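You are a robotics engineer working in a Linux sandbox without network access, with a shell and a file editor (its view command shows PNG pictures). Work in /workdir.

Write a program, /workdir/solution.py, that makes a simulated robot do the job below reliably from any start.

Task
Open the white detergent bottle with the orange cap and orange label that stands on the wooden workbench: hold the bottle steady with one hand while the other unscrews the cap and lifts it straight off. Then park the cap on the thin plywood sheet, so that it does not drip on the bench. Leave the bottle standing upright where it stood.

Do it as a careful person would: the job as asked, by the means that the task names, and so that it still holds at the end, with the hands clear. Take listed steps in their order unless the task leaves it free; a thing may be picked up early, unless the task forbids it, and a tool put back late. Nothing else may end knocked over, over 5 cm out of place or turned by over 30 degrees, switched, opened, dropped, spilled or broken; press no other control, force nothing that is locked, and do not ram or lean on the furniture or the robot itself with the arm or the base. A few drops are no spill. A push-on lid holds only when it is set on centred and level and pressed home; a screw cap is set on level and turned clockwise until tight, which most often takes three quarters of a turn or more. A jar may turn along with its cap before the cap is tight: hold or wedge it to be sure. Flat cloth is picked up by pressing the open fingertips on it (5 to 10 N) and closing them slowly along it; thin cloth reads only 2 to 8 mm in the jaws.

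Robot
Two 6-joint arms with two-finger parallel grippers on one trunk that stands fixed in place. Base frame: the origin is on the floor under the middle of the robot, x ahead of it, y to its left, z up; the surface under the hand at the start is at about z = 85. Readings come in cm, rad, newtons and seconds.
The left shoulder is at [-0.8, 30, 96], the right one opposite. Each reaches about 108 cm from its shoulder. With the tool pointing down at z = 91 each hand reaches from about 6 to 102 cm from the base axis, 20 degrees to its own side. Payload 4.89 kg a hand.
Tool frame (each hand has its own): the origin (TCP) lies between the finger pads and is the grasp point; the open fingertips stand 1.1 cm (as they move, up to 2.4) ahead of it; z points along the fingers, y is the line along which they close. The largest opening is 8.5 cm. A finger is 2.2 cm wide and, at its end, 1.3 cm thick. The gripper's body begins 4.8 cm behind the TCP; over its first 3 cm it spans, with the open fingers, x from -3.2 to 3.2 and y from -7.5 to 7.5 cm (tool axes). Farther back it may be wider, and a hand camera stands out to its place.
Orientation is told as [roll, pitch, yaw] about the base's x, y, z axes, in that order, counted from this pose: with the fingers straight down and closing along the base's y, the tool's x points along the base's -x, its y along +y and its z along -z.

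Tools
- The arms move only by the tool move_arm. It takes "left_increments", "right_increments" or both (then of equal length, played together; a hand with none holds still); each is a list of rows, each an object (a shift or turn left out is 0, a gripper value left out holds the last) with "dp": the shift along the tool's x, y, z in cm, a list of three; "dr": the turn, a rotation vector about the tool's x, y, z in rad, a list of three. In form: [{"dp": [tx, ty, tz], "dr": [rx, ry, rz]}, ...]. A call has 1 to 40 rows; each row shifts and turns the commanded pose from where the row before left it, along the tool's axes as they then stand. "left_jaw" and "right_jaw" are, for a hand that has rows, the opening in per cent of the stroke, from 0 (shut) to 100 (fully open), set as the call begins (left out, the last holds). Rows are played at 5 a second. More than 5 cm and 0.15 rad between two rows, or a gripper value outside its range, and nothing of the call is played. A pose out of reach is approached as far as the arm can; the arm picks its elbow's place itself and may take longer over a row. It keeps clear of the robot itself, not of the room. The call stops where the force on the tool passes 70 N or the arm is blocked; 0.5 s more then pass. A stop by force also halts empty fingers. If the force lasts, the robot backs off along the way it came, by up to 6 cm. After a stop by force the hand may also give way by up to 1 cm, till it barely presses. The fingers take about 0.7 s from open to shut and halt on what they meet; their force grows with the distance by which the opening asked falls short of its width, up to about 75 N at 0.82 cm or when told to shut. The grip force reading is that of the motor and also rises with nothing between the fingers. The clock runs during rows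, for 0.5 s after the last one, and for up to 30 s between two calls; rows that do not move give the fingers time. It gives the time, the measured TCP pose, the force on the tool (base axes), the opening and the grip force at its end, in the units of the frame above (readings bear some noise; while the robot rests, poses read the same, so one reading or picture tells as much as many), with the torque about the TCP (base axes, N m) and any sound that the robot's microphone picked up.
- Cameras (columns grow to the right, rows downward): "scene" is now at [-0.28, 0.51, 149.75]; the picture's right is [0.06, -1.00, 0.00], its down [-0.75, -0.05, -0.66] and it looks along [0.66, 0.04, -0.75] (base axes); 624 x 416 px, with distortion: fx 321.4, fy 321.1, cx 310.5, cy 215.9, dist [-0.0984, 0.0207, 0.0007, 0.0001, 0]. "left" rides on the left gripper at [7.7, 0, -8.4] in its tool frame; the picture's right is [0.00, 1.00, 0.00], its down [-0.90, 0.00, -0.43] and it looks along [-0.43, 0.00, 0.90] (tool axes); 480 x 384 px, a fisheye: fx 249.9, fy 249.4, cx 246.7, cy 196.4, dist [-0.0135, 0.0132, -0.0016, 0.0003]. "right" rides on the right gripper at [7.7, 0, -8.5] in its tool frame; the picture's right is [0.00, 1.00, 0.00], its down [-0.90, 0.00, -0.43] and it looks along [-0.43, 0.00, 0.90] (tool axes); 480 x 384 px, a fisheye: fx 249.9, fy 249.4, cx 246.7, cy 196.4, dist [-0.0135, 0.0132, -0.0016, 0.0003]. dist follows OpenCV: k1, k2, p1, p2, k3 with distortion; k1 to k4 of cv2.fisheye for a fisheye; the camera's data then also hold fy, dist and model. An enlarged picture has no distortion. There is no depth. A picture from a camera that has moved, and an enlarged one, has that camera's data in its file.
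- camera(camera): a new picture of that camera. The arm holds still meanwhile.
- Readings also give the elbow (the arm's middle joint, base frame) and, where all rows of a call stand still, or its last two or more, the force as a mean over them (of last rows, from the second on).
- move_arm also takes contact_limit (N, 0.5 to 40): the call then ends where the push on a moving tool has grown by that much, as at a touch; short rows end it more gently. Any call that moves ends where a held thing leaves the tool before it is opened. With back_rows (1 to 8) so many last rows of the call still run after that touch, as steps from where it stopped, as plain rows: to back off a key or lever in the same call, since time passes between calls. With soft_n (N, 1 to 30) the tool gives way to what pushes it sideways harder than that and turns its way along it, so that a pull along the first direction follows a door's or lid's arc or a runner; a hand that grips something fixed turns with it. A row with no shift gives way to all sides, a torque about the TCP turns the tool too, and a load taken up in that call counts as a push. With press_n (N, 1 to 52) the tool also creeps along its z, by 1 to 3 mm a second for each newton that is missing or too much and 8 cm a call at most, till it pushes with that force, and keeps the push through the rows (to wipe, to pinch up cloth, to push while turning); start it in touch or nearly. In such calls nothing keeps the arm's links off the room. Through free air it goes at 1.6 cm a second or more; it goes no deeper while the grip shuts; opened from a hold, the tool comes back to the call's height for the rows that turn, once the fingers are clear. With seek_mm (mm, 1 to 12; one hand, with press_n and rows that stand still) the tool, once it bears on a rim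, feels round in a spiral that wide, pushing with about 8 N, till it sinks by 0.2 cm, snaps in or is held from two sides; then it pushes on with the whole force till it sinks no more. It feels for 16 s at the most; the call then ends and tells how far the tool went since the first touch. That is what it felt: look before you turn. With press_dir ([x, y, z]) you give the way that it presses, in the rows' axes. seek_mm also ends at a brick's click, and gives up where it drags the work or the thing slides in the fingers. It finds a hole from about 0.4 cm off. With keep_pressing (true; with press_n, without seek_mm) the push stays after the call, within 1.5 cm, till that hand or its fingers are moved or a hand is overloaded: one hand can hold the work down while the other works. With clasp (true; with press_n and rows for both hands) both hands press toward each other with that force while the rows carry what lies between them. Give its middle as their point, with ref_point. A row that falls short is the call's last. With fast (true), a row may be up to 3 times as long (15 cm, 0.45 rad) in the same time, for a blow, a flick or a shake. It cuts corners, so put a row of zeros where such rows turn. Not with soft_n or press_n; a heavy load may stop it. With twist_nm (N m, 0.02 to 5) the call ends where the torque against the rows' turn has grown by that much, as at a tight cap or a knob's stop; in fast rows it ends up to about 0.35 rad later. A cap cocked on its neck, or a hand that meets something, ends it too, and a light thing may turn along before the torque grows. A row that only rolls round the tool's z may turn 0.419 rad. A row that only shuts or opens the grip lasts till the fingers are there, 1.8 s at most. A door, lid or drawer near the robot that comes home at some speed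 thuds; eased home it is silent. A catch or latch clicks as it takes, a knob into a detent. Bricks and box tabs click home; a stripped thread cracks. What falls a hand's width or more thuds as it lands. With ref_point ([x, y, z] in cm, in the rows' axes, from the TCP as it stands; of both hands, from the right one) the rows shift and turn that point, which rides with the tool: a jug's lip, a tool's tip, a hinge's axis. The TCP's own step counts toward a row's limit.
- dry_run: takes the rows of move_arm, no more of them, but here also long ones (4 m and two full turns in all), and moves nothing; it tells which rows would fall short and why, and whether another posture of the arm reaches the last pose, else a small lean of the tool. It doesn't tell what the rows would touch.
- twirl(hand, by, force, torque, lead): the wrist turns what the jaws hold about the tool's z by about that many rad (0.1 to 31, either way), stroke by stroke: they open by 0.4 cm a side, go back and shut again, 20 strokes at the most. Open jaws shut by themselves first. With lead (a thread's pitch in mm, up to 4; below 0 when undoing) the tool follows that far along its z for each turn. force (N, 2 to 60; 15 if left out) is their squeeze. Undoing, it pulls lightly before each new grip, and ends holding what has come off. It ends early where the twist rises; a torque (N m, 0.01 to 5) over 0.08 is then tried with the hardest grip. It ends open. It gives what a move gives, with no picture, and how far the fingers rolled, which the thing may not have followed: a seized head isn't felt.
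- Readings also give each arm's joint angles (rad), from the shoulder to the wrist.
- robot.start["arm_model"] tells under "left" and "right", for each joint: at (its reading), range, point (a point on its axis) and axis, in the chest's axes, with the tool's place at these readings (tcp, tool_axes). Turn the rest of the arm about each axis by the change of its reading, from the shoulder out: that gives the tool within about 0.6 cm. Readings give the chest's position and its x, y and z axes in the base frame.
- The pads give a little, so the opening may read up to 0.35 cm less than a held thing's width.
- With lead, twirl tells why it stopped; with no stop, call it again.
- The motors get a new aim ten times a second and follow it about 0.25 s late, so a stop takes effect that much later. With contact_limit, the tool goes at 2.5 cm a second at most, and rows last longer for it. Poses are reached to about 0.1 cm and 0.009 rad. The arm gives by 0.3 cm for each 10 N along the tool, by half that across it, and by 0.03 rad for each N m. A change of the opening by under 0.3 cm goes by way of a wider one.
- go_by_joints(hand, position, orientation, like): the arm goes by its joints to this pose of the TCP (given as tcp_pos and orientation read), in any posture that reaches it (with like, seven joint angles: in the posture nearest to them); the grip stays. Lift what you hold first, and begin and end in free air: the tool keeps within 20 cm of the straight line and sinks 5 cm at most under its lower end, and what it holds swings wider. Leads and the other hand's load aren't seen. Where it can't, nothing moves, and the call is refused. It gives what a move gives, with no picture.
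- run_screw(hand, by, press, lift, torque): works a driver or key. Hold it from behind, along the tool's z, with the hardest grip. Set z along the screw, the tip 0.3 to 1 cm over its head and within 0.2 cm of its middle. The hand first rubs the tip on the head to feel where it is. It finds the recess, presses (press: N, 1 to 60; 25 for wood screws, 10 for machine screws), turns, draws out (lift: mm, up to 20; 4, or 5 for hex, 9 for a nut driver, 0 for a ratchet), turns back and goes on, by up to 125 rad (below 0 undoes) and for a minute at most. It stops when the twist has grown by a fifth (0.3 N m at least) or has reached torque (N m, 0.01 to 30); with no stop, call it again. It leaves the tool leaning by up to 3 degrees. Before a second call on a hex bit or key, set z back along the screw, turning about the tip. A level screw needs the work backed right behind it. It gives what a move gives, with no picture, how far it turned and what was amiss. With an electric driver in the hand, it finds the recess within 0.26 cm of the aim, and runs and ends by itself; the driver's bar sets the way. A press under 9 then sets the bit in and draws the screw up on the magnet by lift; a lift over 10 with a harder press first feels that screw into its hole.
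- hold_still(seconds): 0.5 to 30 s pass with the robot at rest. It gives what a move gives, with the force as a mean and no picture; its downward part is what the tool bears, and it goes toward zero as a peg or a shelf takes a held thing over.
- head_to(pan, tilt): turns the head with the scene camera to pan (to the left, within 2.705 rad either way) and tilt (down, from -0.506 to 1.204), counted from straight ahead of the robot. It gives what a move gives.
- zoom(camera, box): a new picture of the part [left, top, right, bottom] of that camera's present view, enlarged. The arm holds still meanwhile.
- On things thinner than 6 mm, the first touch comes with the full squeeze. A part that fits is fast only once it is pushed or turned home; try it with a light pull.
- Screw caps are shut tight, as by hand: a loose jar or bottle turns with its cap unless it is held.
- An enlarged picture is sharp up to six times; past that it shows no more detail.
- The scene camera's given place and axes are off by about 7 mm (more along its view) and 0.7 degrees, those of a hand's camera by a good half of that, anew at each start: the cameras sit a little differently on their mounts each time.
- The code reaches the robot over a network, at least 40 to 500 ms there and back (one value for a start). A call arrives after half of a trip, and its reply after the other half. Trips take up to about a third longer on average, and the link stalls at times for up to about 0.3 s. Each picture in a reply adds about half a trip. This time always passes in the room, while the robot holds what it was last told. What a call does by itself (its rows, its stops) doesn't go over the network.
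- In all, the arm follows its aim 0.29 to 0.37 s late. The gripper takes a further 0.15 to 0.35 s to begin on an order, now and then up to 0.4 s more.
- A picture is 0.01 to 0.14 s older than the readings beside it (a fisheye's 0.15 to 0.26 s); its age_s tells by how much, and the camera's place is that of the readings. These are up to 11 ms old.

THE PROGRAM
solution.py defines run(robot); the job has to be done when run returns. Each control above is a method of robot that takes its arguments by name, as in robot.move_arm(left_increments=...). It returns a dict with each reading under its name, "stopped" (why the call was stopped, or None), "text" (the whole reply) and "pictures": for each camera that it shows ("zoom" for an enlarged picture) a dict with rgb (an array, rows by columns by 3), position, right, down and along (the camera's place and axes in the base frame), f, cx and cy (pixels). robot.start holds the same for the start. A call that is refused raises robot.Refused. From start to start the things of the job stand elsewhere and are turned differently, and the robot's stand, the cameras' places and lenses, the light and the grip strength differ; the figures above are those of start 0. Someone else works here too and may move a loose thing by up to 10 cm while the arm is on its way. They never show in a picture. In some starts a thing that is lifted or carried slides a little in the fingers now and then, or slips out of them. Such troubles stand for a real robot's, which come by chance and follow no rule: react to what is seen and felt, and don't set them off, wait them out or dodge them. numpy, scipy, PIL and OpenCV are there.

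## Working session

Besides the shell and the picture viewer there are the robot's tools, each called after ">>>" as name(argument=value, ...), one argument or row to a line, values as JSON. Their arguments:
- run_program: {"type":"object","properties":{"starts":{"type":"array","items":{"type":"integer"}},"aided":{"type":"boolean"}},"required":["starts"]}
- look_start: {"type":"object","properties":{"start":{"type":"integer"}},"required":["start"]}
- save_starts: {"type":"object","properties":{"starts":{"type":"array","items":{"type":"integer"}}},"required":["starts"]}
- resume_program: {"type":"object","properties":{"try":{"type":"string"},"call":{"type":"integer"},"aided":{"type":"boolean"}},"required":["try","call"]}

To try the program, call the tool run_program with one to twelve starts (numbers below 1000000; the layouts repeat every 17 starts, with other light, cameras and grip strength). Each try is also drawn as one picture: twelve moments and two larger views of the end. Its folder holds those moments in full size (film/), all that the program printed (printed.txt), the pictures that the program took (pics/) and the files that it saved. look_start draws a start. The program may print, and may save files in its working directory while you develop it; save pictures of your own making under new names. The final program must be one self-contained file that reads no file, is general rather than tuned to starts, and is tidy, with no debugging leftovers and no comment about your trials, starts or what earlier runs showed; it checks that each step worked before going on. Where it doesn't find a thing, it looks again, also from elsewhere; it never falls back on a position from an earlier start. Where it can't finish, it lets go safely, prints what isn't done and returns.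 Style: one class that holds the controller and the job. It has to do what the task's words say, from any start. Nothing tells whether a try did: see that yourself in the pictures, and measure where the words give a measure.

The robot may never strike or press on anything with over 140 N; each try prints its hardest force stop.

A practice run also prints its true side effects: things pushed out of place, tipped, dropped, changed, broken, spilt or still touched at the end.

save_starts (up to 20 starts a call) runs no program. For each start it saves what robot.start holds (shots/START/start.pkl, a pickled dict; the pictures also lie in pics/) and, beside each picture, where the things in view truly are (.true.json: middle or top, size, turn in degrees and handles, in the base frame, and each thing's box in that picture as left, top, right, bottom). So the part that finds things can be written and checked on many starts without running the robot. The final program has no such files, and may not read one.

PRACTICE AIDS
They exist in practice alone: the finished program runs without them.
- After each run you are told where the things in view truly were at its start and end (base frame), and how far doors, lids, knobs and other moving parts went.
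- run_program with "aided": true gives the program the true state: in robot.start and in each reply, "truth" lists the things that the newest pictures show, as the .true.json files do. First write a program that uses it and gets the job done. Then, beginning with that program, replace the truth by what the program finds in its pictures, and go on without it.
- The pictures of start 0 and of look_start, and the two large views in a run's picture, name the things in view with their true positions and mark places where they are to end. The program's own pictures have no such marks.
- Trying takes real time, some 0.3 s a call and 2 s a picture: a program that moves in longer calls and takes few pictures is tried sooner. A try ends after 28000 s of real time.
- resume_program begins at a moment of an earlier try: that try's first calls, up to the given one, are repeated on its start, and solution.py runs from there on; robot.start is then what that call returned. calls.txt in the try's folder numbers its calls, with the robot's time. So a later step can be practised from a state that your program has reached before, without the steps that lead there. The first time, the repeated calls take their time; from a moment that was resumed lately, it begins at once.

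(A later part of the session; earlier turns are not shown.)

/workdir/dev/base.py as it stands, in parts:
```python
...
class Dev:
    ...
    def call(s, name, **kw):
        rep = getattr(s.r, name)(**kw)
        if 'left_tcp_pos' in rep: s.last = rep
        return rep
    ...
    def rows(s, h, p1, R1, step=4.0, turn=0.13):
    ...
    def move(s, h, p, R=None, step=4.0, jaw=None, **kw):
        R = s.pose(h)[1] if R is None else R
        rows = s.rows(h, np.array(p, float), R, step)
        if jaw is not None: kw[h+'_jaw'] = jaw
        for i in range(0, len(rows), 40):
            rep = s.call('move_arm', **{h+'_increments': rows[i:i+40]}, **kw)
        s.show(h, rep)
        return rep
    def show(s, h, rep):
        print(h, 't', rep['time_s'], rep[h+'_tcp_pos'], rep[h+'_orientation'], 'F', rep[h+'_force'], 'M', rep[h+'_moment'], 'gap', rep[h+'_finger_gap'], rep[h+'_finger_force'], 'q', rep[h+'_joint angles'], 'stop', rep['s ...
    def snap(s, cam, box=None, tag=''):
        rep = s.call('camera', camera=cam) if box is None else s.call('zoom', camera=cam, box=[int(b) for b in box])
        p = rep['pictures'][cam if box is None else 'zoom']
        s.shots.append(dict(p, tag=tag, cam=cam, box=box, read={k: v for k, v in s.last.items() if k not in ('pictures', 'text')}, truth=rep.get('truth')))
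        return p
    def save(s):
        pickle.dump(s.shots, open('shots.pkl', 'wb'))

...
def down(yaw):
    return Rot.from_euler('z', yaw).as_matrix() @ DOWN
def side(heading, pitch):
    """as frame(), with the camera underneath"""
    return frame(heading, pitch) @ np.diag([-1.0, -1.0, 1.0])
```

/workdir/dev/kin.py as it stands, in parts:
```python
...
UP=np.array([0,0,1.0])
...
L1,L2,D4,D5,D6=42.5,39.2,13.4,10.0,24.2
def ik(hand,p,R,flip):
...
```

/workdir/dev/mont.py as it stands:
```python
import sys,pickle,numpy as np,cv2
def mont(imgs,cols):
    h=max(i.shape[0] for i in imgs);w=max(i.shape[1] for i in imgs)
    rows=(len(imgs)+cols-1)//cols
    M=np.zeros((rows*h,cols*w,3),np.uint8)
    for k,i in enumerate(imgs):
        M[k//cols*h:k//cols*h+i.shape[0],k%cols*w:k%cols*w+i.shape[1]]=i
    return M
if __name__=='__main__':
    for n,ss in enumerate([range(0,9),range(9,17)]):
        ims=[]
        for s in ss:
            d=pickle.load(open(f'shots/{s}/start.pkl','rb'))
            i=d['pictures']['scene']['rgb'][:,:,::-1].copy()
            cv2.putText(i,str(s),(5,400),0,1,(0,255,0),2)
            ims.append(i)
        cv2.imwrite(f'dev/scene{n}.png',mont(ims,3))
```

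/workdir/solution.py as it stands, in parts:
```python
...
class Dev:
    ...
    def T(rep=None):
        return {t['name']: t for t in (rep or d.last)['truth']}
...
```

View /workdir/runs/003_start0/film.png

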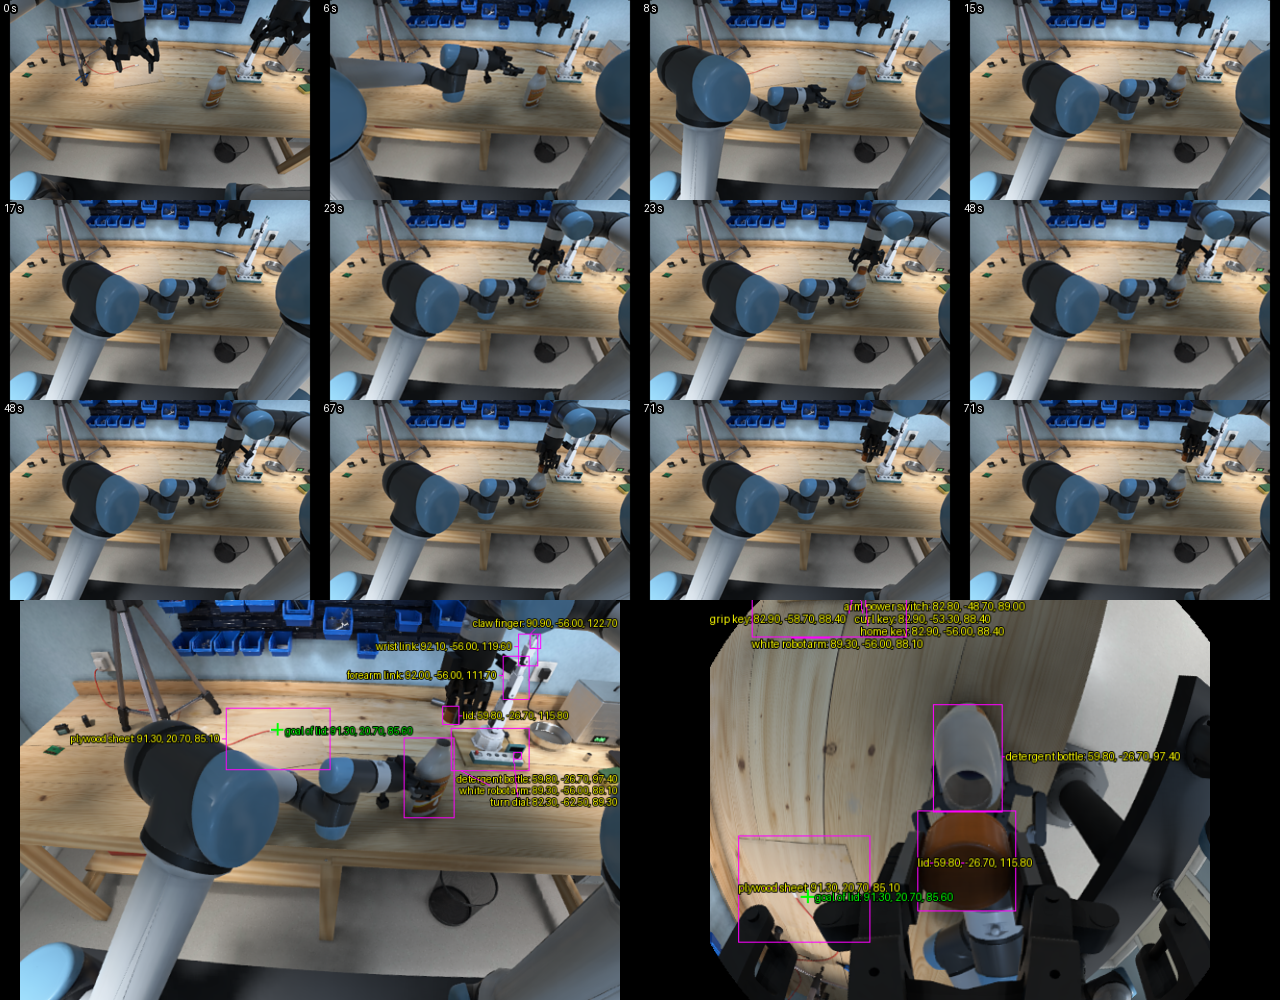

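```bash
cd /workdir; head -8 runs/003_start0/printed.txt; python3 -c "
import pickle,cv2,sys
sys.path.insert(0,'dev')
from mont import mont
S=pickle.load(open('runs/003_start0/shots.pkl','rb'))
cv2.imwrite('dev/b.png',mont([cv2.resize(s['rgb'][:,:,::-1],(480,384)) for s in S if s['cam']!='scene' or s['box']],4))
"
```

```text
right t 2.8 [64.81, -26.68, 124.01] [0.0, 0.0, 0.0] F [-0.2, 0.1, -1.2] M [0.01, 0.01, 0.02] gap 8.49 0.0 q [0.031, 0.281, 0.0, 0.997, 1.278, 1.571, 0.033] stop None pics []
left t 6.1 [53.27, -12.29, 115.5] [0.011, -1.222, -1.143] F [0.2, -0.1, 0.5] M [0.02, -0.01, 0.01] gap 8.51 0.2 q [0.463, 0.288, 0.0, 1.88, 3.304, 0.948, -0.269] stop None pics []
left t 7.9 [53.25, -12.19, 97.51] [-0.003, -1.223, -1.131] F [0.9, -0.2, 0.3] M [0.0, -0.01, 0.0] gap 8.51 0.1 q [0.461, 0.621, 0.0, 1.995, 3.754, 0.944, -0.264] stop None pics []
   truth ('detergent bottle', [59.9, -26.6, 97.4], -65.0, 0) ('lid', [59.9, -26.6, 108.9], -65.0, 0)
left t 14.3 [58.99, -25.04, 97.45] [-0.012, -1.222, -1.12] F [0.7, 0.5, 0.7] M [-0.02, 0.01, 0.03] gap 8.51 0.1 q [0.607, 0.824, 0.0, 1.557, 3.553, 1.077, -0.192] stop None pics []
   truth ('detergent bottle', [59.9, -26.6, 97.4], -65.0, 0) ('lid', [59.9, -26.6, 108.9], -65.0, 0)
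left t 17.2 [59.02, -25.02, 97.47] [-0.017, -1.224, -1.126] F [0.3, 0.0, -0.2] M [-0.01, 0.05, 0.02] gap 6.17 73.1 q [0.604, 0.824, 0.0, 1.555, 3.55, 1.066, -0.195] stop None pics []
   truth ('detergent bottle', [59.8, -26.7, 97.4], -65.0, 0) ('lid', [59.7, -26.7, 109.0], -65.0, 0)
```

View /workdir/dev/b.png

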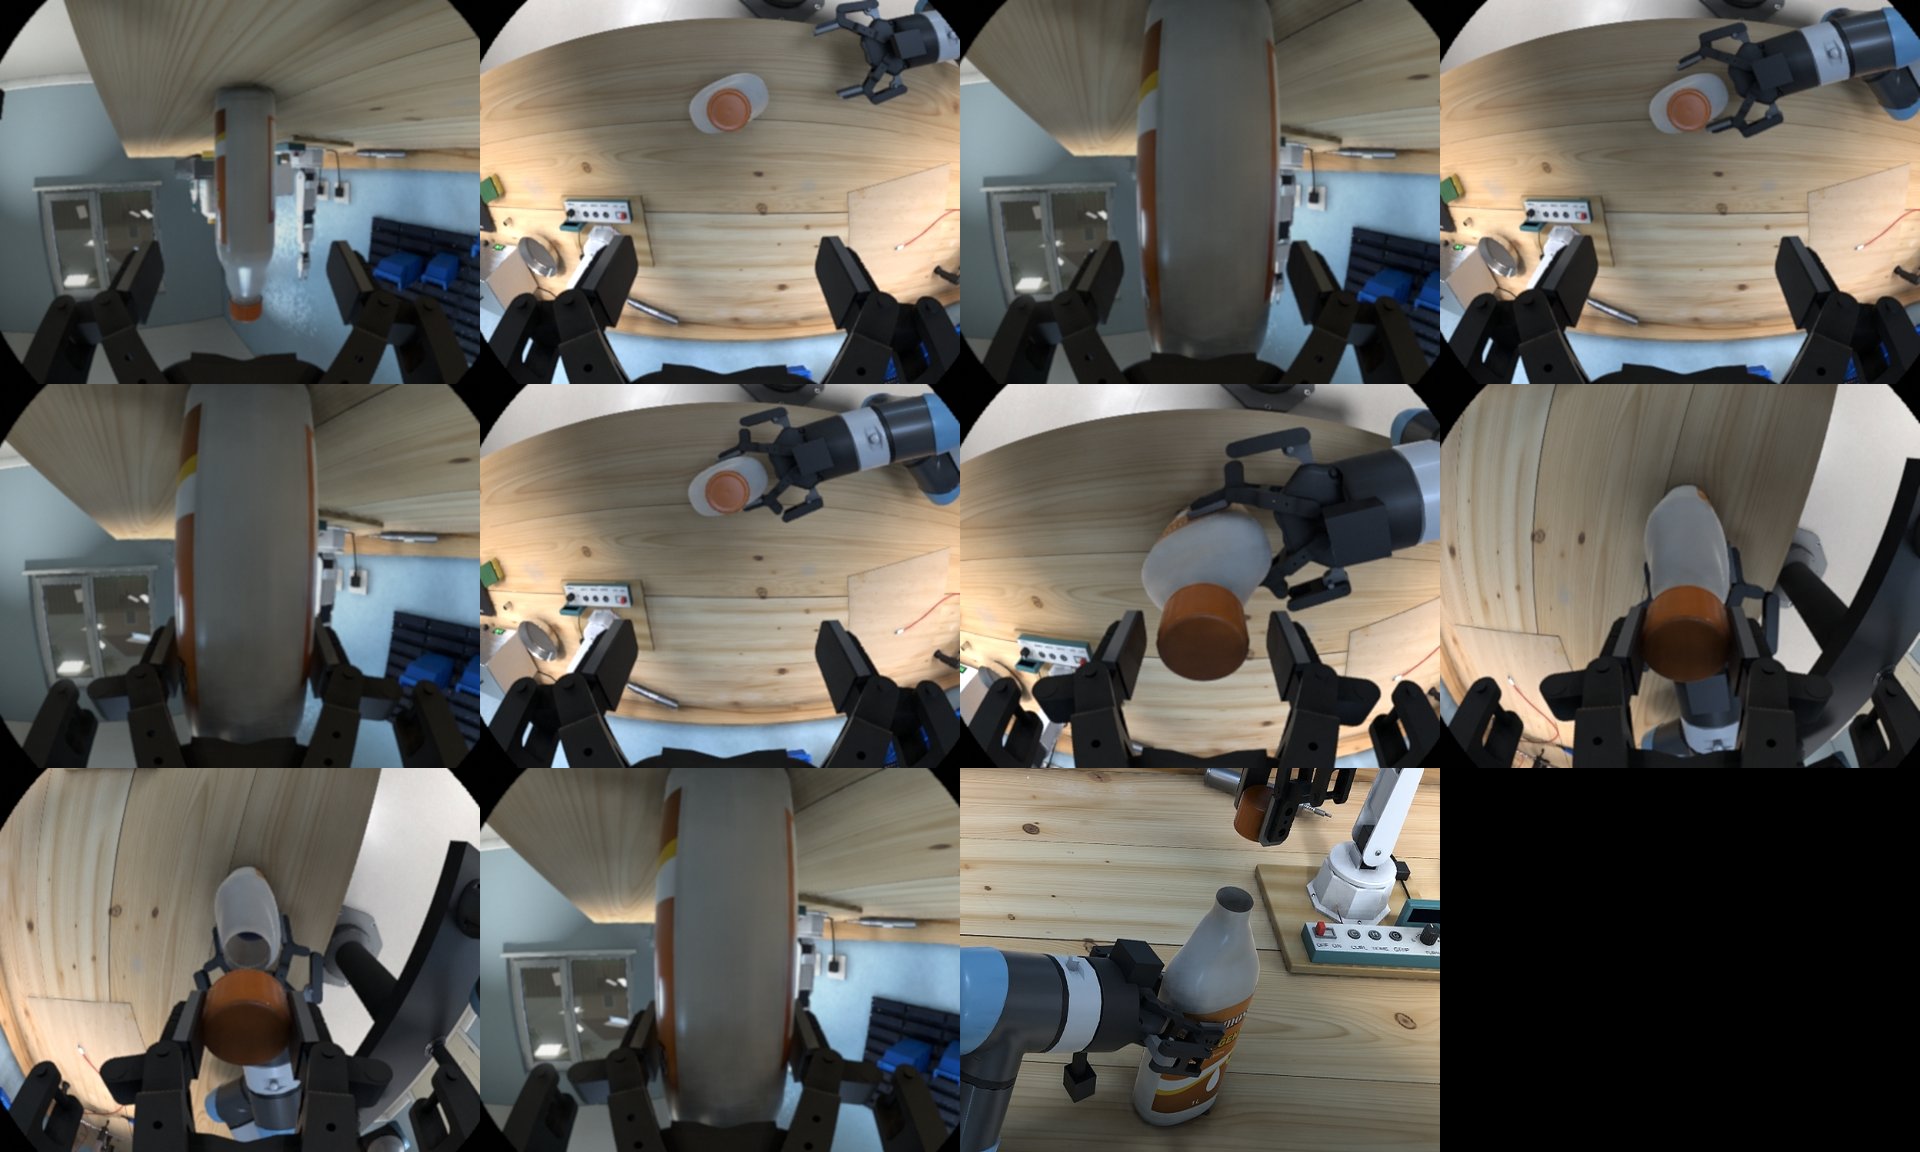

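```bash
cd /workdir; cat runs/003_start0/calls.txt | tr '\n' ';'; cat dev/base.py > solution.py; cat >> solution.py <<'E'

def run(robot):
    d = Dev(robot)
    def tr():
        d.snap('scene'); t = {t['name']: t for t in d.shots[-1]['truth']}
        print('   truth', *[(n, t[n]['centre'], t[n]['yaw'], t[n]['tilt']) for n in ('detergent bottle', 'lid') if n in t])
        return t
    t = tr()
    c = np.array(t['lid']['centre'])
    P = np.radians(70)
    def pose(psi, dz=0):
        R = side(psi, P)
        return c + [0, 0, 0.3+dz] - 1.1*R[:, 2], R
    def arc(a, b, z0, z1, **kw):
        n = int(np.ceil(abs(b-a)/0.12)); rows = []
        p, R = pose(a, z0)
        for k in range(1, n+1):
            p1, R1 = pose(a+(b-a)*k/n, z0+(z1-z0)*k/n)
            rows.append({'dp': (R.T@(p1-p)).tolist(), 'dr': Rot.from_matrix(R.T@R1).as_rotvec().tolist()}); p, R = p1, R1
        rep = d.call('move_arm', right_increments=rows, **kw); d.show('right', rep); print('     left', rep['left_force'], rep['left_moment'], rep['text'].split('head pan')[1][24:]); return rep
    def jaw(j):
        rep = d.call('move_arm', right_increments=[{}], right_jaw=j); d.show('right', rep)
    p, R = pose(-1.6, 6); d.move('right', p, R, jaw=70)
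    p, R = pose(-1.6); d.move('right', p, R, step=1, contact_limit=6); d.move('right', p, R); d.snap('right')
    jaw(0); d.snap('right'); d.snap('scene', [390,105,480,185])
    A = [-1.6, -1.55, -1.5, -1.45, -1.4, -1.3, -1.0, 0, 1.6]
    z = lambda a: (a+1.6)*0.3/6.28
    for a, b in zip(A, A[1:]):
        arc(a, b, z(a), z(b)); tr()
    arc(1.6, 1.6001, z(1.6), z(1.6)+0.4); tr()
    arc(1.6, 1.6001, z(1.6)+0.4, z(1.6))
    jaw(70); arc(1.6, -1.6, z(1.6), z(1.6)); jaw(0); tr()
    A = np.linspace(-1.6, 1.6, 9)
    for a, b in zip(A, A[1:]):
        arc(a, b, z(a+3.2), z(b+3.2)); 
        rep = arc(b, b+1e-4, z(b+3.2), z(b+3.2)+0.4); tr()
        arc(b, b+1e-4, z(b+3.2)+0.4, z(b+3.2))
    p = d.pose('right')[0]
    d.move('right', p+[0,0,6], step=0.5, contact_limit=10); d.snap('right'); tr()
    d.snap('scene', [370,105,480,235])
    d.save()
E
```

```text
1 2.8 s move_arm;2 6.1 s move_arm;3 7.9 s move_arm;4 7.9 s camera;5 8.0 s camera;6 8.1 s camera;7 14.3 s move_arm;8 14.4 s camera;9 14.5 s camera;10 14.5 s camera;11 17.2 s move_arm;12 17.3 s camera;13 17.4 s camera;14 17.5 s camera;15 19.7 s move_arm;16 23.1 s move_arm;17 23.1 s camera;18 23.2 s camera;19 47.8 s twirl;20 47.9 s camera;21 67.1 s twirl;22 67.4 s camera;23 67.6 s camera;24 70.7 s move_arm;25 70.7 s camera;26 70.8 s camera;27 70.9 s camera;28 71.0 s zoom;
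```

>>> resume_program(
  try="003_start0",
  call=14,
  aided=true,
)

```text
start 0: the program ran to its end; ended at 82 s after 67 calls; force stops 0; side effects: detergent is still touched; detergent/cap is still touched; picture: runs/004_start0/film.png
truly, at the start (base frame, cm): detergent bottle middle [59.9, -26.6, 97.4], turned -65.0 degrees; lid middle [59.9, -26.6, 108.9], turned -65.0 degrees; plywood sheet middle [91.3, 20.7, 85.1], turned -74.0 degrees
truly, at the end (base frame, cm): detergent bottle middle [59.8, -26.7, 97.4], turned -65.0 degrees; lid middle [59.5, -26.6, 115.3], turned -62.0 degrees; plywood sheet middle [91.3, 20.7, 85.1], turned -74.0 degrees; arm power switch middle [82.8, -48.7, 89.0], slid to 0.0 (shut 0.0, open 1.4); curl key middle [82.9, -53.3, 88.4], slid to -0.0 (shut 0.0, open 0.2); home key middle [82.9, -56.0, 88.4], slid to -0.0 (shut 0.0, open 0.2); grip key middle [82.9, -58.7, 88.4], slid to -0.0 (shut 0.0, open 0.2); claw finger middle [90.9, -56.0, 122.7], slid to 0.0 (shut 0.0, open 1.7); wrist link middle [92.1, -56.0, 119.6], turned to 0.0 degrees (shut -90.0, open 90.0); forearm link middle [92.0, -56.0, 111.7], turned to -0.0 degrees (shut -75.0, open 105.0); white robot arm middle [89.3, -56.0, 88.1], turned -90.0 degrees; turn dial middle [82.3, -62.5, 89.3], turned to 0.0 degrees (shut -70.0, open 70.0)
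truly, parts that move: claw finger slides from 0 (shut) to 17 (open) mm: 0 at the start, 0 to 0 on the way, 0 at the end; wrist link turns from -90 (shut) to 90 (open) degrees: 0 at the start, 0 to 0 on the way, 0 at the end; forearm link turns from -75 (shut) to 105 (open) degrees: -0 at the start, -0 to -0 on the way, -0 at the end; turn dial turns from -70 (shut) to 70 (open) degrees: 0 at the start, 0 to 0 on the way, 0 at the end; upper arm link turns from -90 (shut) to 90 (open) degrees: -0 at the start, -0 to -0 on the way, -0 at the end; arm power switch slides from 0 (shut) to 14 (open) mm: 0 at the start, 0 to 0 on the way, 0 at the end; curl key slides from 0 (shut) to 2 (open) mm: -0 at the start, -0 to -0 on the way, -0 at the end; home key slides from 0 (shut) to 2 (open) mm: -0 at the start, -0 to -0 on the way, -0 at the end
, -0.3, -0.1] [0.12, -0.03, -0.09] 
right t 71.3 [59.25, -27.0, 110.69] [-0.002, -0.347, 0.8] F [2.5, -0.5, 0.0] M [0.03, -0.05, -0.02] gap 3.88 71.2 q [-0.091, -0.044, 0.0, 1.799, 1.983, 1.304, -0.86] stop None pics []
     left [-2.6, -0.2, 0.6] [0.0, -0.11, -0.03] 
   truth ('detergent bottle', [59.7, -26.7, 97.4], -65.0, 1) ('lid', [59.5, -26.7, 109.5], -106.0, 0)
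right t 72.3 [59.22, -27.06, 110.53] [-0.005, -0.351, 0.799] F [2.3, 0.5, 2.9] M [0.0, -0.16, 0.01] gap 3.88 71.4 q [-0.093, -0.045, 0.0, 1.808, 1.993, 1.302, -0.86] stop None pics []
     left [-3.3, -2.8, 0.7] [0.1, -0.16, -0.04] 
right t 73.8 [59.33, -27.19, 110.35] [-0.003, -0.345, 1.199] F [2.1, -0.2, 0.0] M [-0.03, -0.04, 0.0] gap 3.88 70.5 q [-0.126, 0.009, 0.0, 1.724, 1.824, 1.236, -1.307] stop None pics []
     left [-2.2, 0.4, 0.6] [-0.11, 0.04, -0.03] 
right t 74.6 [59.35, -27.15, 110.74] [-0.003, -0.345, 1.199] F [0.6, -0.9, -0.4] M [-0.03, -0.04, -0.02] gap 3.88 70.6 q [-0.124, 0.007, 0.0, 1.714, 1.813, 1.236, -1.307] stop None pics []
     left [-0.9, 0.3, 0.4] [-0.04, 0.09, 0.01] 
   truth ('detergent bottle', [59.8, -26.7, 97.4], -65.0, 0) ('lid', [59.6, -26.6, 109.7], -85.0, 1)
right t 75.6 [59.38, -27.2, 110.37] [-0.003, -0.345, 1.199] F [0.9, -2.6, -0.4] M [0.0, -0.01, 0.02] gap 3.88 70.4 q [-0.124, 0.009, 0.0, 1.723, 1.824, 1.236, -1.307] stop None pics []
     left [-1.6, 0.7, -0.6] [-0.09, 0.06, 0.0] 
right t 77.1 [59.58, -27.2, 110.42] [0.002, -0.342, 1.601] F [1.7, -1.0, -0.2] M [-0.03, -0.03, -0.01] gap 3.88 70.5 q [-0.126, 0.086, 0.0, 1.602, 1.632, 1.234, -1.737] stop None pics []
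     left [-3.0, 1.6, 0.5] [-0.12, -0.02, 0.01] 
right t 77.9 [59.51, -27.16, 110.73] [0.002, -0.342, 1.599] F [1.2, -1.0, -1.3] M [-0.04, -0.01, -0.03] gap 3.88 70.7 q [-0.126, 0.084, 0.0, 1.595, 1.623, 1.232, -1.733] stop None pics []
     left [-1.7, 1.6, 0.1] [-0.09, -0.04, -0.03] 
   truth ('detergent bottle', [59.7, -26.7, 97.4], -65.0, 1) ('lid', [59.5, -26.6, 109.7], -62.0, 1)
right t 78.9 [59.56, -27.17, 110.36] [0.002, -0.342, 1.599] F [1.4, -1.3, 0.1] M [0.02, -0.01, 0.0] gap 3.88 70.6 q [-0.126, 0.086, 0.0, 1.604, 1.634, 1.232, -1.733] stop None pics []
     left [-1.4, 0.7, 0.2] [-0.06, -0.07, 0.0] 
right t 82.0 [59.49, -27.17, 116.34] [0.003, -0.344, 1.599] F [-0.5, 0.0, 0.3] M [0.01, 0.01, 0.0] gap 3.88 70.1 q [-0.126, 0.079, 0.0, 1.459, 1.48, 1.232, -1.735] stop None pics []
   truth ('detergent bottle', [59.8, -26.7, 97.4], -65.0, 1) ('lid', [59.5, -26.6, 115.3], -62.0, 1)
```

```bash
cd /workdir; sed -e 's/ q \[.*\] stop/ stop/; s/ pics \[\]//; s/.detergent bottle.//' runs/004_start0/printed.txt | paste -sd' ' | sed 's/right t/\nt/g; s/  */ /g' | head -36; python3 -c "
import pickle,cv2,sys
sys.path.insert(0,'dev')
from mont import mont
S=pickle.load(open('runs/004_start0/shots.pkl','rb'))
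cv2.imwrite('dev/b.png',mont([s['rgb'][:,:,::-1] for s in S if s['cam']!='scene' or s['box']],3))
"
```

```text
 truth (, [59.8, -26.7, 97.4], -65.0, 1) ('lid', [59.7, -26.7, 109.0], -65.0, 1) 
t 21.7 [59.96, -26.29, 116.34] [0.0, -0.347, -1.595] F [0.5, -1.2, 0.1] M [0.04, 0.02, -0.01] gap 5.93 0.1 stop None 
t 24.8 [59.69, -26.31, 110.29] [0.0, -0.347, -1.604] F [-0.9, -0.3, -0.6] M [-0.01, 0.01, 0.03] gap 5.93 0.0 stop None 
t 25.7 [59.69, -26.31, 110.3] [0.0, -0.347, -1.604] F [-0.5, 0.2, 0.6] M [0.03, -0.01, -0.02] gap 5.93 0.0 stop None 
t 27.4 [59.69, -26.32, 110.33] [-0.002, -0.349, -1.604] F [0.2, -0.5, 0.0] M [-0.01, 0.0, -0.02] gap 3.87 74.7 stop None 
t 28.5 [59.65, -26.31, 110.34] [0.0, -0.349, -1.574] F [1.4, 1.2, -0.9] M [0.0, -0.08, -0.82] gap 3.87 74.3 stop None left [-2.6, -0.5, -0.1] [0.01, 0.05, 0.77] truth (, [59.7, -26.7, 97.4], -64.0, 1) ('lid', [59.6, -26.7, 109.0], -63.0, 1) 
t 29.5 [59.66, -26.31, 110.35] [0.002, -0.349, -1.536] F [1.8, 1.6, 0.1] M [0.0, -0.04, -1.02] gap 3.87 74.6 stop None left [-2.2, -1.1, -0.4] [0.03, -0.02, 0.95] truth (, [59.8, -26.7, 97.4], -63.0, 1) ('lid', [59.7, -26.7, 109.0], -61.0, 1) 
t 30.5 [59.63, -26.3, 110.35] [0.0, -0.351, -1.48] F [1.4, 1.3, 0.5] M [0.06, -0.05, -1.0] gap 3.87 74.8 stop None left [-3.3, -2.2, -0.2] [0.06, -0.07, 0.96] truth (, [59.8, -26.7, 97.4], -63.0, 1) ('lid', [59.7, -26.7, 109.0], -58.0, 1) 
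t 31.5 [59.61, -26.33, 110.35] [0.0, -0.351, -1.428] F [1.9, 0.8, -0.3] M [0.01, 0.01, -0.96] gap 3.87 74.8 stop None left [-1.3, -0.6, 0.2] [0.02, -0.07, 0.86] truth (, [59.8, -26.7, 97.4], -63.0, 1) ('lid', [59.7, -26.7, 109.0], -55.0, 1) 
t 32.4 [59.49, -26.34, 110.35] [0.003, -0.354, -1.323] F [2.8, 1.0, 1.3] M [0.0, -0.08, -0.65] gap 3.87 75.0 stop None left [-2.7, 1.0, -0.5] [0.08, -0.1, 0.59] truth (, [59.8, -26.7, 97.4], -64.0, 1) ('lid', [59.6, -26.8, 109.0], -49.0, 1) 
t 33.8 [59.44, -26.41, 110.39] [0.002, -0.358, -1.0] F [-0.2, -1.0, 1.8] M [0.06, -0.05, -0.03] gap 3.87 75.2 stop None left [2.5, -0.6, 0.4] [-0.03, 0.01, 0.06] truth (, [59.8, -26.7, 97.4], -65.0, 1) ('lid', [59.7, -26.8, 109.0], -31.0, 1) 
t 36.4 [59.29, -26.7, 110.44] [-0.007, -0.358, 0.003] F [1.1, -1.1, 0.1] M [-0.02, -0.22, -0.03] gap 3.87 74.2 stop None left [0.5, 0.7, -0.5] [-0.08, 0.14, 0.06] truth (, [59.8, -26.7, 97.4], -65.0, 0) ('lid', [59.7, -26.7, 109.1], 27.0, 0) 
t 39.9 [59.61, -27.07, 110.55] [-0.014, -0.351, 1.602] F [3.5, -1.2, 3.8] M [0.15, -0.2, -0.04] gap 3.87 74.4 stop None left [-3.5, 1.7, 1.0] [0.03, 0.08, 0.02] truth (, [59.7, -26.7, 97.4], -65.0, 0) ('lid', [59.6, -26.6, 109.2], 118.0, 0) 
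t 40.9 [59.62, -27.04, 110.6] [-0.016, -0.347, 1.6] F [2.7, -0.2, -4.9] M [0.12, -0.39, -0.01] gap 3.87 74.6 stop None left [-2.0, 0.8, 0.4] [-0.19, 0.05, -0.06] truth (, [59.7, -26.7, 97.5], -65.0, 1) ('lid', [59.6, -26.6, 109.2], 118.0, 1) 
t 41.9 [59.59, -27.05, 110.56] [-0.017, -0.347, 1.6] F [2.5, -0.9, 1.5] M [0.14, -0.29, 0.01] gap 3.87 75.3 stop None left [-2.6, 0.4, -0.8] [-0.2, 0.01, -0.08] 
t 43.1 [59.58, -27.06, 110.37] [0.002, -0.347, 1.595] F [0.5, 0.0, -0.1] M [-0.03, 0.01, 0.03] gap 5.97 0.0 stop None 
t 49.2 [59.53, -26.35, 110.32] [0.005, -0.349, -1.602] F [0.1, 0.3, 0.0] M [0.0, 0.0, 0.02] gap 5.97 0.2 stop None left [-0.3, -1.4, 0.3] [0.01, 0.15, 0.02] 
t 51.3 [59.56, -26.36, 110.39] [0.005, -0.349, -1.6] F [3.3, 1.2, 1.6] M [0.07, -0.32, 0.03] gap 3.94 72.3 stop None truth (, [59.7, -26.7, 97.4], -65.0, 1) ('lid', [59.5, -26.7, 109.2], 118.0, 1) 
t 52.9 [59.39, -26.33, 110.41] [0.007, -0.351, -1.208] F [2.3, 0.0, 1.9] M [-0.01, -0.14, -0.04] gap 3.94 71.5 stop None left [-2.6, 0.0, 1.1] [0.03, 0.0, -0.02] 
t 53.8 [59.39, -26.34, 110.46] [0.009, -0.351, -1.204] F [3.1, -0.1, -5.5] M [0.1, -0.35, 0.06] gap 3.88 71.5 stop None left [-3.3, 0.4, 1.5] [-0.05, 0.02, -0.1] truth (, [59.7, -26.7, 97.5], -65.0, 1) ('lid', [59.5, -26.7, 109.3], 140.0, 1) 
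t 54.8 [59.44, -26.33, 110.45] [0.007, -0.351, -1.203] F [2.2, 0.8, 2.3] M [0.01, -0.2, 0.03] gap 3.88 71.0 stop None left [-1.9, 0.3, 0.6] [0.01, 0.06, -0.12] 
t 56.4 [59.32, -26.44, 110.45] [0.005, -0.352, -0.803] F [2.3, -0.1, 2.3] M [0.06, -0.19, -0.08] gap 3.88 71.5 stop None left [-1.5, -0.2, 0.7] [-0.08, 0.0, -0.02] 
t 57.3 [59.31, -26.49, 110.5] [0.005, -0.35, -0.799] F [3.1, 1.1, -5.9] M [0.09, -0.28, 0.08] gap 3.88 71.7 stop None left [-2.3, -1.8, 1.3] [-0.02, -0.08, -0.08] truth (, [59.7, -26.7, 97.5], -65.0, 1) ('lid', [59.6, -26.8, 109.3], 163.0, 1) 
t 58.3 [59.27, -26.45, 110.45] [0.007, -0.353, -0.801] F [3.5, -0.7, 2.0] M [0.05, -0.21, 0.03] gap 3.88 71.3 stop None left [-3.0, 0.1, 0.1] [0.05, -0.13, -0.11] 
t 59.9 [59.21, -26.61, 110.5] [0.003, -0.354, -0.403] F [2.9, 0.8, 1.6] M [0.1, -0.09, -0.05] gap 3.88 71.3 stop None left [-2.2, -1.7, 0.5] [-0.02, -0.02, 0.01] 
t 60.8 [59.19, -26.62, 110.5] [0.005, -0.352, -0.4] F [3.7, 0.6, -3.5] M [0.14, -0.32, 0.03] gap 3.88 71.1 stop None left [-3.7, -0.7, -0.3] [-0.03, -0.08, -0.02] truth (, [59.7, -26.7, 97.4], -65.0, 1) ('lid', [59.5, -26.8, 109.3], -175.0, 1) 
t 61.7 [59.19, -26.62, 110.5] [0.005, -0.354, -0.399] F [2.5, 1.0, 1.5] M [0.12, -0.2, 0.02] gap 3.88 71.1 stop None left [-2.4, -0.7, 0.3] [0.01, -0.1, -0.08] 
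t 63.2 [59.11, -26.77, 110.52] [0.0, -0.354, 0.0] F [3.2, -0.4, 4.7] M [0.04, -0.11, -0.01] gap 3.88 71.0 stop None left [-2.6, -1.9, 0.2] [0.04, -0.11, -0.06] 
t 64.1 [59.15, -26.74, 110.69] [0.0, -0.347, 0.0] F [1.7, 0.3, -1.0] M [0.03, -0.06, 0.0] gap 3.88 70.7 stop None left [-3.3, 0.0, -0.9] [0.01, -0.01, -0.07] truth (, [59.7, -26.7, 97.4], -65.0, 1) ('lid', [59.5, -26.7, 109.5], -152.0, 0) 
t 65.1 [59.15, -26.73, 110.52] [0.0, -0.353, 0.0] F [3.1, 0.9, 2.5] M [0.05, -0.11, -0.01] gap 3.88 70.7 stop None left [-3.3, -1.2, 0.8] [0.04, -0.08, -0.05] 
t 66.8 [59.14, -26.9, 110.5] [-0.003, -0.353, 0.401] F [3.1, 0.2, 3.2] M [0.01, -0.11, 0.0] gap 3.88 70.8 stop None left [-3.9, -1.3, -0.2] [0.06, -0.2, -0.05] 
t 67.7 [59.16, -26.89, 110.65] [-0.002, -0.349, 0.402] F [2.6, 0.0, -0.1] M [0.03, -0.02, 0.0] gap 3.88 71.0 stop None left [-3.1, -1.3, -0.8] [-0.01, -0.15, -0.03] truth (, [59.7, -26.7, 97.4], -65.0, 1) ('lid', [59.5, -26.7, 109.4], -129.0, 0) 
t 68.7 [59.21, -26.88, 110.49] [-0.003, -0.353, 0.4] F [2.3, 0.2, 3.6] M [0.02, -0.11, -0.01] gap 3.88 71.2 stop None left [-1.1, -1.2, -1.2] [0.02, -0.03, -0.02] 
t 70.4 [59.23, -26.99, 110.53] [-0.005, -0.351, 0.801] F [2.1, 0.2, 3.3] M [0.02, -0.1, 0.01] gap 3.88 70.9 stop None left [-2.4, -0.3, -0.1] [0.12, -0.03, -0.09] 
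t 71.3 [59.25, -27.0, 110.69] [-0.002, -0.347, 0.8] F [2.5, -0.5, 0.0] M [0.03, -0.05, -0.02] gap 3.88 71.2 stop None left [-2.6, -0.2, 0.6] [0.0, -0.11, -0.03] truth (, [59.7, -26.7, 97.4], -65.0, 1) ('lid', [59.5, -26.7, 109.5], -106.0, 0) 
t 72.3 [59.22, -27.06, 110.53] [-0.005, -0.351, 0.799] F [2.3, 0.5, 2.9] M [0.0, -0.16, 0.01] gap 3.88 71.4 stop None left [-3.3, -2.8, 0.7] [0.1, -0.16, -0.04] 
```

View /workdir/dev/b.png

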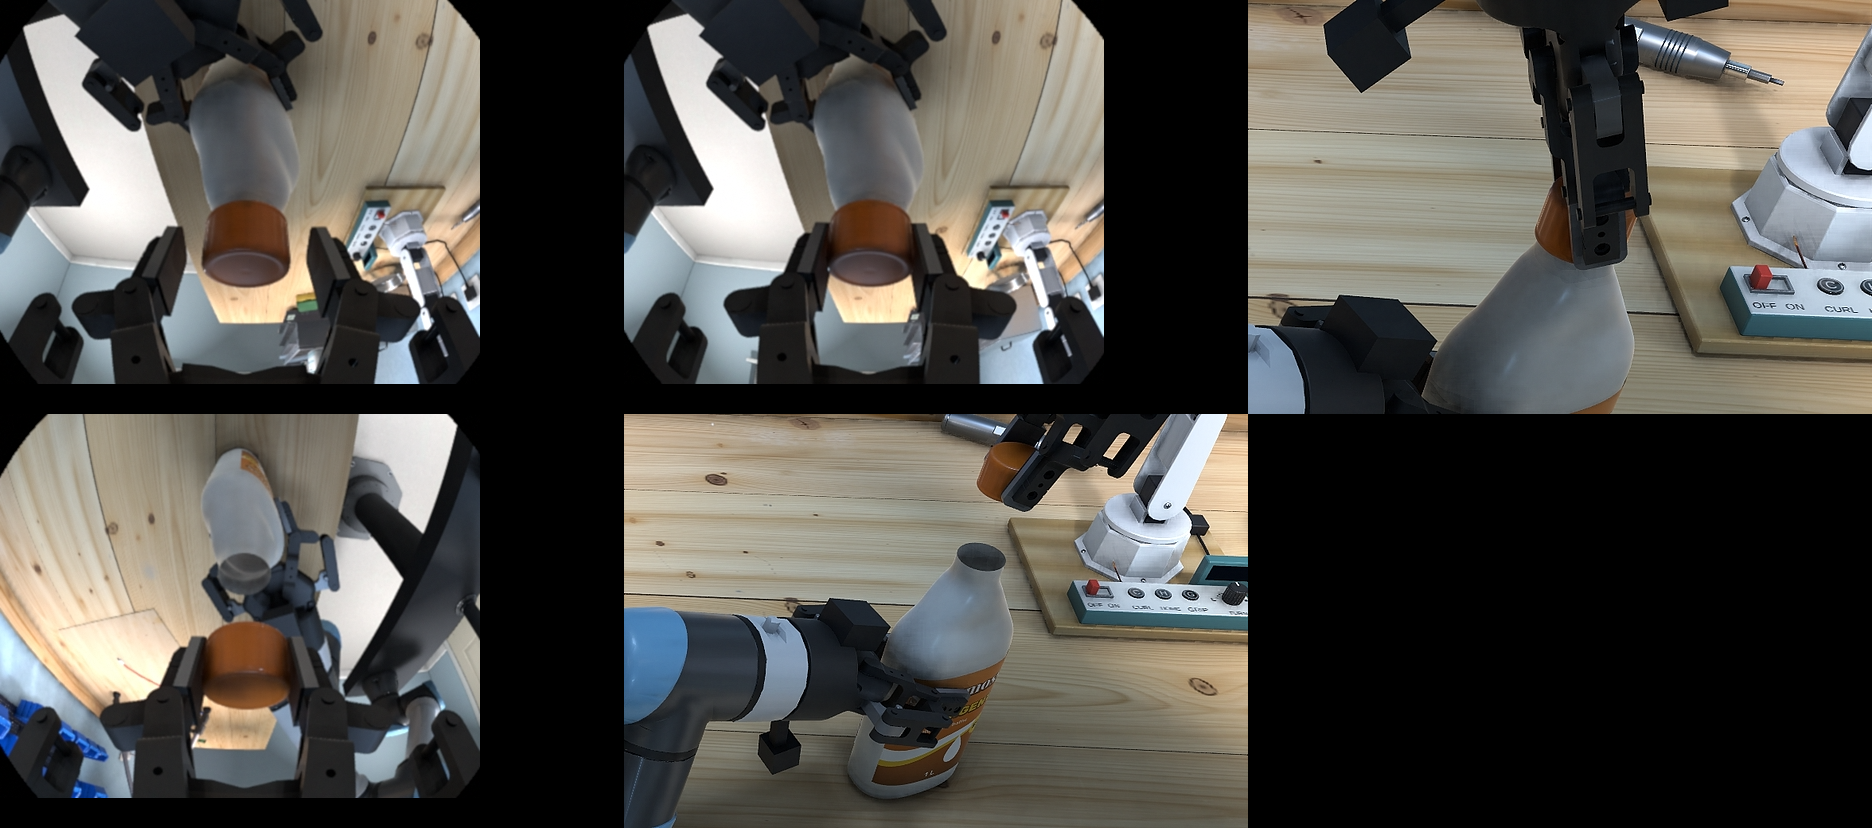

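```bash
cd /workdir/dev; cat > feas2.py <<'E'
from kin import *
from base import side
import json
def shape(hand,p,R):
    q=ik(hand,p,R,1)
    if q is None or q[3]<0.35 or q[3]>2.75 or abs(q[6])>2.95 or not 0.2<q[5]<2.9 or not -1.05<q[4]<4.65 or q[1]>1.85 or q[1]<-1.55: return None
    s=1 if hand=='left' else -1
    h=-s*q[0];e=np.array([np.cos(h),np.sin(h),0]);inw=-s*np.array([-e[1],e[0],0])
    b=np.array([6,42*s,96.0])
    el=b+L1*(e*np.sin(q[1])+UP*np.cos(q[1]))
    w1=el+L2*(e*np.sin(q[1]+q[3])+UP*np.cos(q[1]+q[3]))
    w=p-D6*R[:,2]; k=w1+D4*inw; d=(w-k)/D5
    t=lambda x,y,z:p+R@[x,y,z]
    segs=[(b-16*UP,b+UP,6.5),(b,b+15*inw,6),(b+13.8*inw,el+13.8*inw,5.5),(el+15*inw,el,6),(el,w1,4.5),(w1-2*inw,k,4.2),(k-2*d,w,4.2),(w-2*R[:,2],t(0,0,-8),4.2),
      (t(0,-5.5,-5),t(0,5.5,-5),2.2),(t(0,5,-3),t(0,5,0.5),1.3),(t(0,-5,-3),t(0,-5,0.5),1.3),(t(-4.5,0,-8.5),t(7.7,0,-8.4),2.5)]
    P=np.vstack([np.c_[np.linspace(a,c,n),np.full(n,r)] for a,c,r in segs for n in [int(np.linalg.norm(a-c)/3)+2]])
    return P
def clear(A,B):
    return (np.linalg.norm(A[:,None,:3]-B[None,:,:3],axis=2)-A[:,None,3]-B[None,:,3]).min()
def holdpose(c,hd,s,pitch=20):
    return np.array([c[0]-(1.8+s)*np.cos(hd),c[1]-(1.8+s)*np.sin(hd),97.5]),side(hd,np.radians(pitch))
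def cappose(c,psi):
    R=side(psi,np.radians(70));return np.array([c[0],c[1],109.2])-1.1*R[:,2],R
def viewpose(c,psi):
    R=down(psi);return np.array([c[0],c[1],117])-7.7*R[:,0],R
def evalu(c,yaw,holder):
    other='right' if holder=='left' else 'left'
    b=np.array([6,42 if other=='left' else -42]);az=np.arctan2(c[1]-b[1],c[0]-b[0])
    caps=[shape(other,*cappose(c,az+a)) for a in np.linspace(-1.3,1.3,7)]
    if any(x is None for x in caps): return None
    views=[shape(other,*viewpose(c,az+a)) for a in (-1.9,1.9)]
    if any(x is None for x in views): return None
    best=None
    for hd in (yaw,yaw+np.pi):
        A=shape(holder,*holdpose(c,hd,0))
        if A is None: continue
        cc=min(clear(A,x) for x in caps)
        smax=-1
        for s in range(0,19):
            A=shape(holder,*holdpose(c,hd,s))
            if A is None or max(clear(A,v) for v in views)<2: break
            smax=s
        if best is None or smax>best[0]: best=(smax,round(cc,1),int((np.degrees(hd)+180)%360-180))
    return best
if __name__=='__main__':
    for s in range(17):
        t=json.load(open(f'shots/{s}/pics/000_scene.true.json'))['things']
        c=np.array(t[0]['centre']);yaw=np.radians(t[0]['yaw'])
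        print(s,c[:2],t[0]['yaw']%180,evalu(c,yaw,'left'),evalu(c,yaw,'right'))
    print('      ',' '.join(f'{y:3d}' for y in range(0,180,10)))
    for x in (45,55,65,75,82):
        for y in (-55,-45,-35,-25,-15,-5,5):
            o=[]
            for yaw in range(0,180,10):
                r=evalu([x,y],np.radians(yaw),'left')
                if r and r[0]>=6 and r[1]>1: o.append(f'{r[0]:3d}');continue
                r=evalu([x,y],np.radians(yaw),'right')
                o.append('  R' if r and r[0]>=6 and r[1]>1 else '  .')
            print(x,f'{y:3d}',' '.join(o))
E
python3 feas2.py
```

```text
0 [ 59.9 -26.6] 115.0 (18, np.float64(2.3), -65) None
1 [ 62.5 -22.2] 131.0 (18, np.float64(2.3), -49) None
2 [ 72.  -27.9] 5.0 (18, np.float64(2.3), 5) None
3 [ 64.3 -30.2] 157.0 (18, np.float64(2.3), -23) None
4 [ 74.9 -29.4] 131.0 (18, np.float64(2.3), -49) None
5 [ 51.1 -11.2] 134.0 (18, np.float64(2.3), -46) (18, np.float64(1.2), -46)
6 [ 50.1 -30.1] 24.0 (14, np.float64(2.3), 24) None
7 [ 64.9 -32.4] 90.0 (18, np.float64(2.4), -90) None
8 [ 57. -22.] 146.0 (18, np.float64(2.3), -34) None
9 [ 54.2 -18. ] 22.0 (17, np.float64(2.3), 22) (5, np.float64(2.4), 22)
10 [ 60.2 -29.5] 115.0 (18, np.float64(2.4), -65) None
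11 [55.3 -5. ] 166.0 (18, np.float64(2.4), -14) (18, np.float64(2.3), -14)
12 [56.5  3.1] 16.0 (18, np.float64(2.4), 16) (18, np.float64(2.4), 16)
13 [ 74.5 -32.7] 99.0 (18, np.float64(2.3), -81) None
14 [ 51.9 -46.1] 161.0 (5, np.float64(2.3), -19) None
15 [ 61.5 -21.4] 125.0 (18, np.float64(2.4), -55) None
16 [ 49.7 -27.1] 7.0 (9, np.float64(2.3), 7) None
         0  10  20  30  40  50  60  70  80  90 100 110 120 130 140 150 160 170
45 -55   .   .   .   .   .   .   .   .  18  18  18  18  18   .   .   .   .   .
45 -45   .   .   .   .   .  18  18  18  18  18  18  18  18  18   .   .   .   .
45 -35   .   .   .   .  15  18  18  18  18  18  18  18  18  18  18  18   .   .
45 -25   7   7   7  10  18  18  18  18  18  18  18  18  18  18  18  18  18  18
45 -15  18  12  10  18  18  18  18  18  18  18  18  18  18  18  18  18  18  18
45  -5  18  18  18  18   .  18  18  18  18  18  18  14  12  12  14  18  18  18
45   5  18  18  18  18   R   R  18  18  18  18  18  18   R   R   R   7  13  18
55 -55   .   .   .   .   .   .   .   .   .   .   .  18  18   .   .   .   .   .
55 -45   .   .   .   .   .   .  18  18  18  18  18  18  18  18  18  14   9   8
55 -35   9  10  11   .   .  14  18  18  18  18  18  18  18  18  18  18  18  11
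55 -25  14  14  14  16   .  18  18  18  18  18  18  18  18  18  18  18  18  18
55 -15  18  17  18  18   R  18  18  18  18  18  18  18  18  18  18  18  18  18
55  -5  18  18  18  18  18   R  18  18  18  18  18  18  18  18  18  18  18  18
55   5  18  18  18  18  18   R  18  18  18  18  18  18  18  13  12  13  18  18
65 -55   .   .   .   .   .   .   .   .   .   .   .   .   .   .   .   .   .   .
65 -45   .   .   .   .   .   .   .   .   .  18  18  18  18  18  18  18   .   .
65 -35  18  18   .   .   .   .  12  18  18  18  18  18  18  18  18  18  18  18
65 -25  18  18  18  14   .   .  18  18  18  18  18  18  18  18  18  18  18  18
65 -15  18  18  18  18  17   7  18  18  18  18  18  18  18  18  18  18  18  18
65  -5  18  18  18  18  18   R  18  18  18  18  18  18  18  18  18  18  18  18
65   5  18  18  18  18  18  18   R  18  18  18  18  18  18  18  18  18  18  18
75 -55   .   .   .   .   .   .   .   .   .   .   .   .   .   .   .   .   .   .
75 -45   .   .   .   .   .   .   .   .   .   .   .   .   .   .   .   .   .   .
75 -35   .   .   .   .   .   .   .   .   .  18  18  18  18  18  18  18  18  18
75 -25  18  18  18   .   .   .   .  18  18  18  18  18  18  18  18  18  18  18
75 -15  18  18  18  18  12   .   .  18  18  18  18  18  18  18  18  18  18  18
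75  -5  18  18  18  18  18  15   .  18  18  18  18  18  18  18  18  18  18  18
75   5   R   R   R   R   R   R   R   R   R   R   R   R   .   R   R   R   R   R
82 -55   .   .   .   .   .   .   .   .   .   .   .   .   .   .   .   .   .   .
82 -45   .   .   .   .   .   .   .   .   .   .   .   .   .   .   .   .   .   .
82 -35   .   .   .   .   .   .   .   .   .   .   .   .  18  18  18  18   .   .
82 -25  18   .   .   .   .   .   .   .   .  18  18  18  18  18  18  18  18  18
82 -15   .   .   .   .   .   .   .   .   .   .   .   .   .   .   .   .   .   .
82  -5   .   .   .   .   .   .   .   .   .   .   .   .   .   .   .   .   .   .
82   5   .   .   .   .   .   .   .   .   .   .   .   .   .   .   .   .   .   .
```

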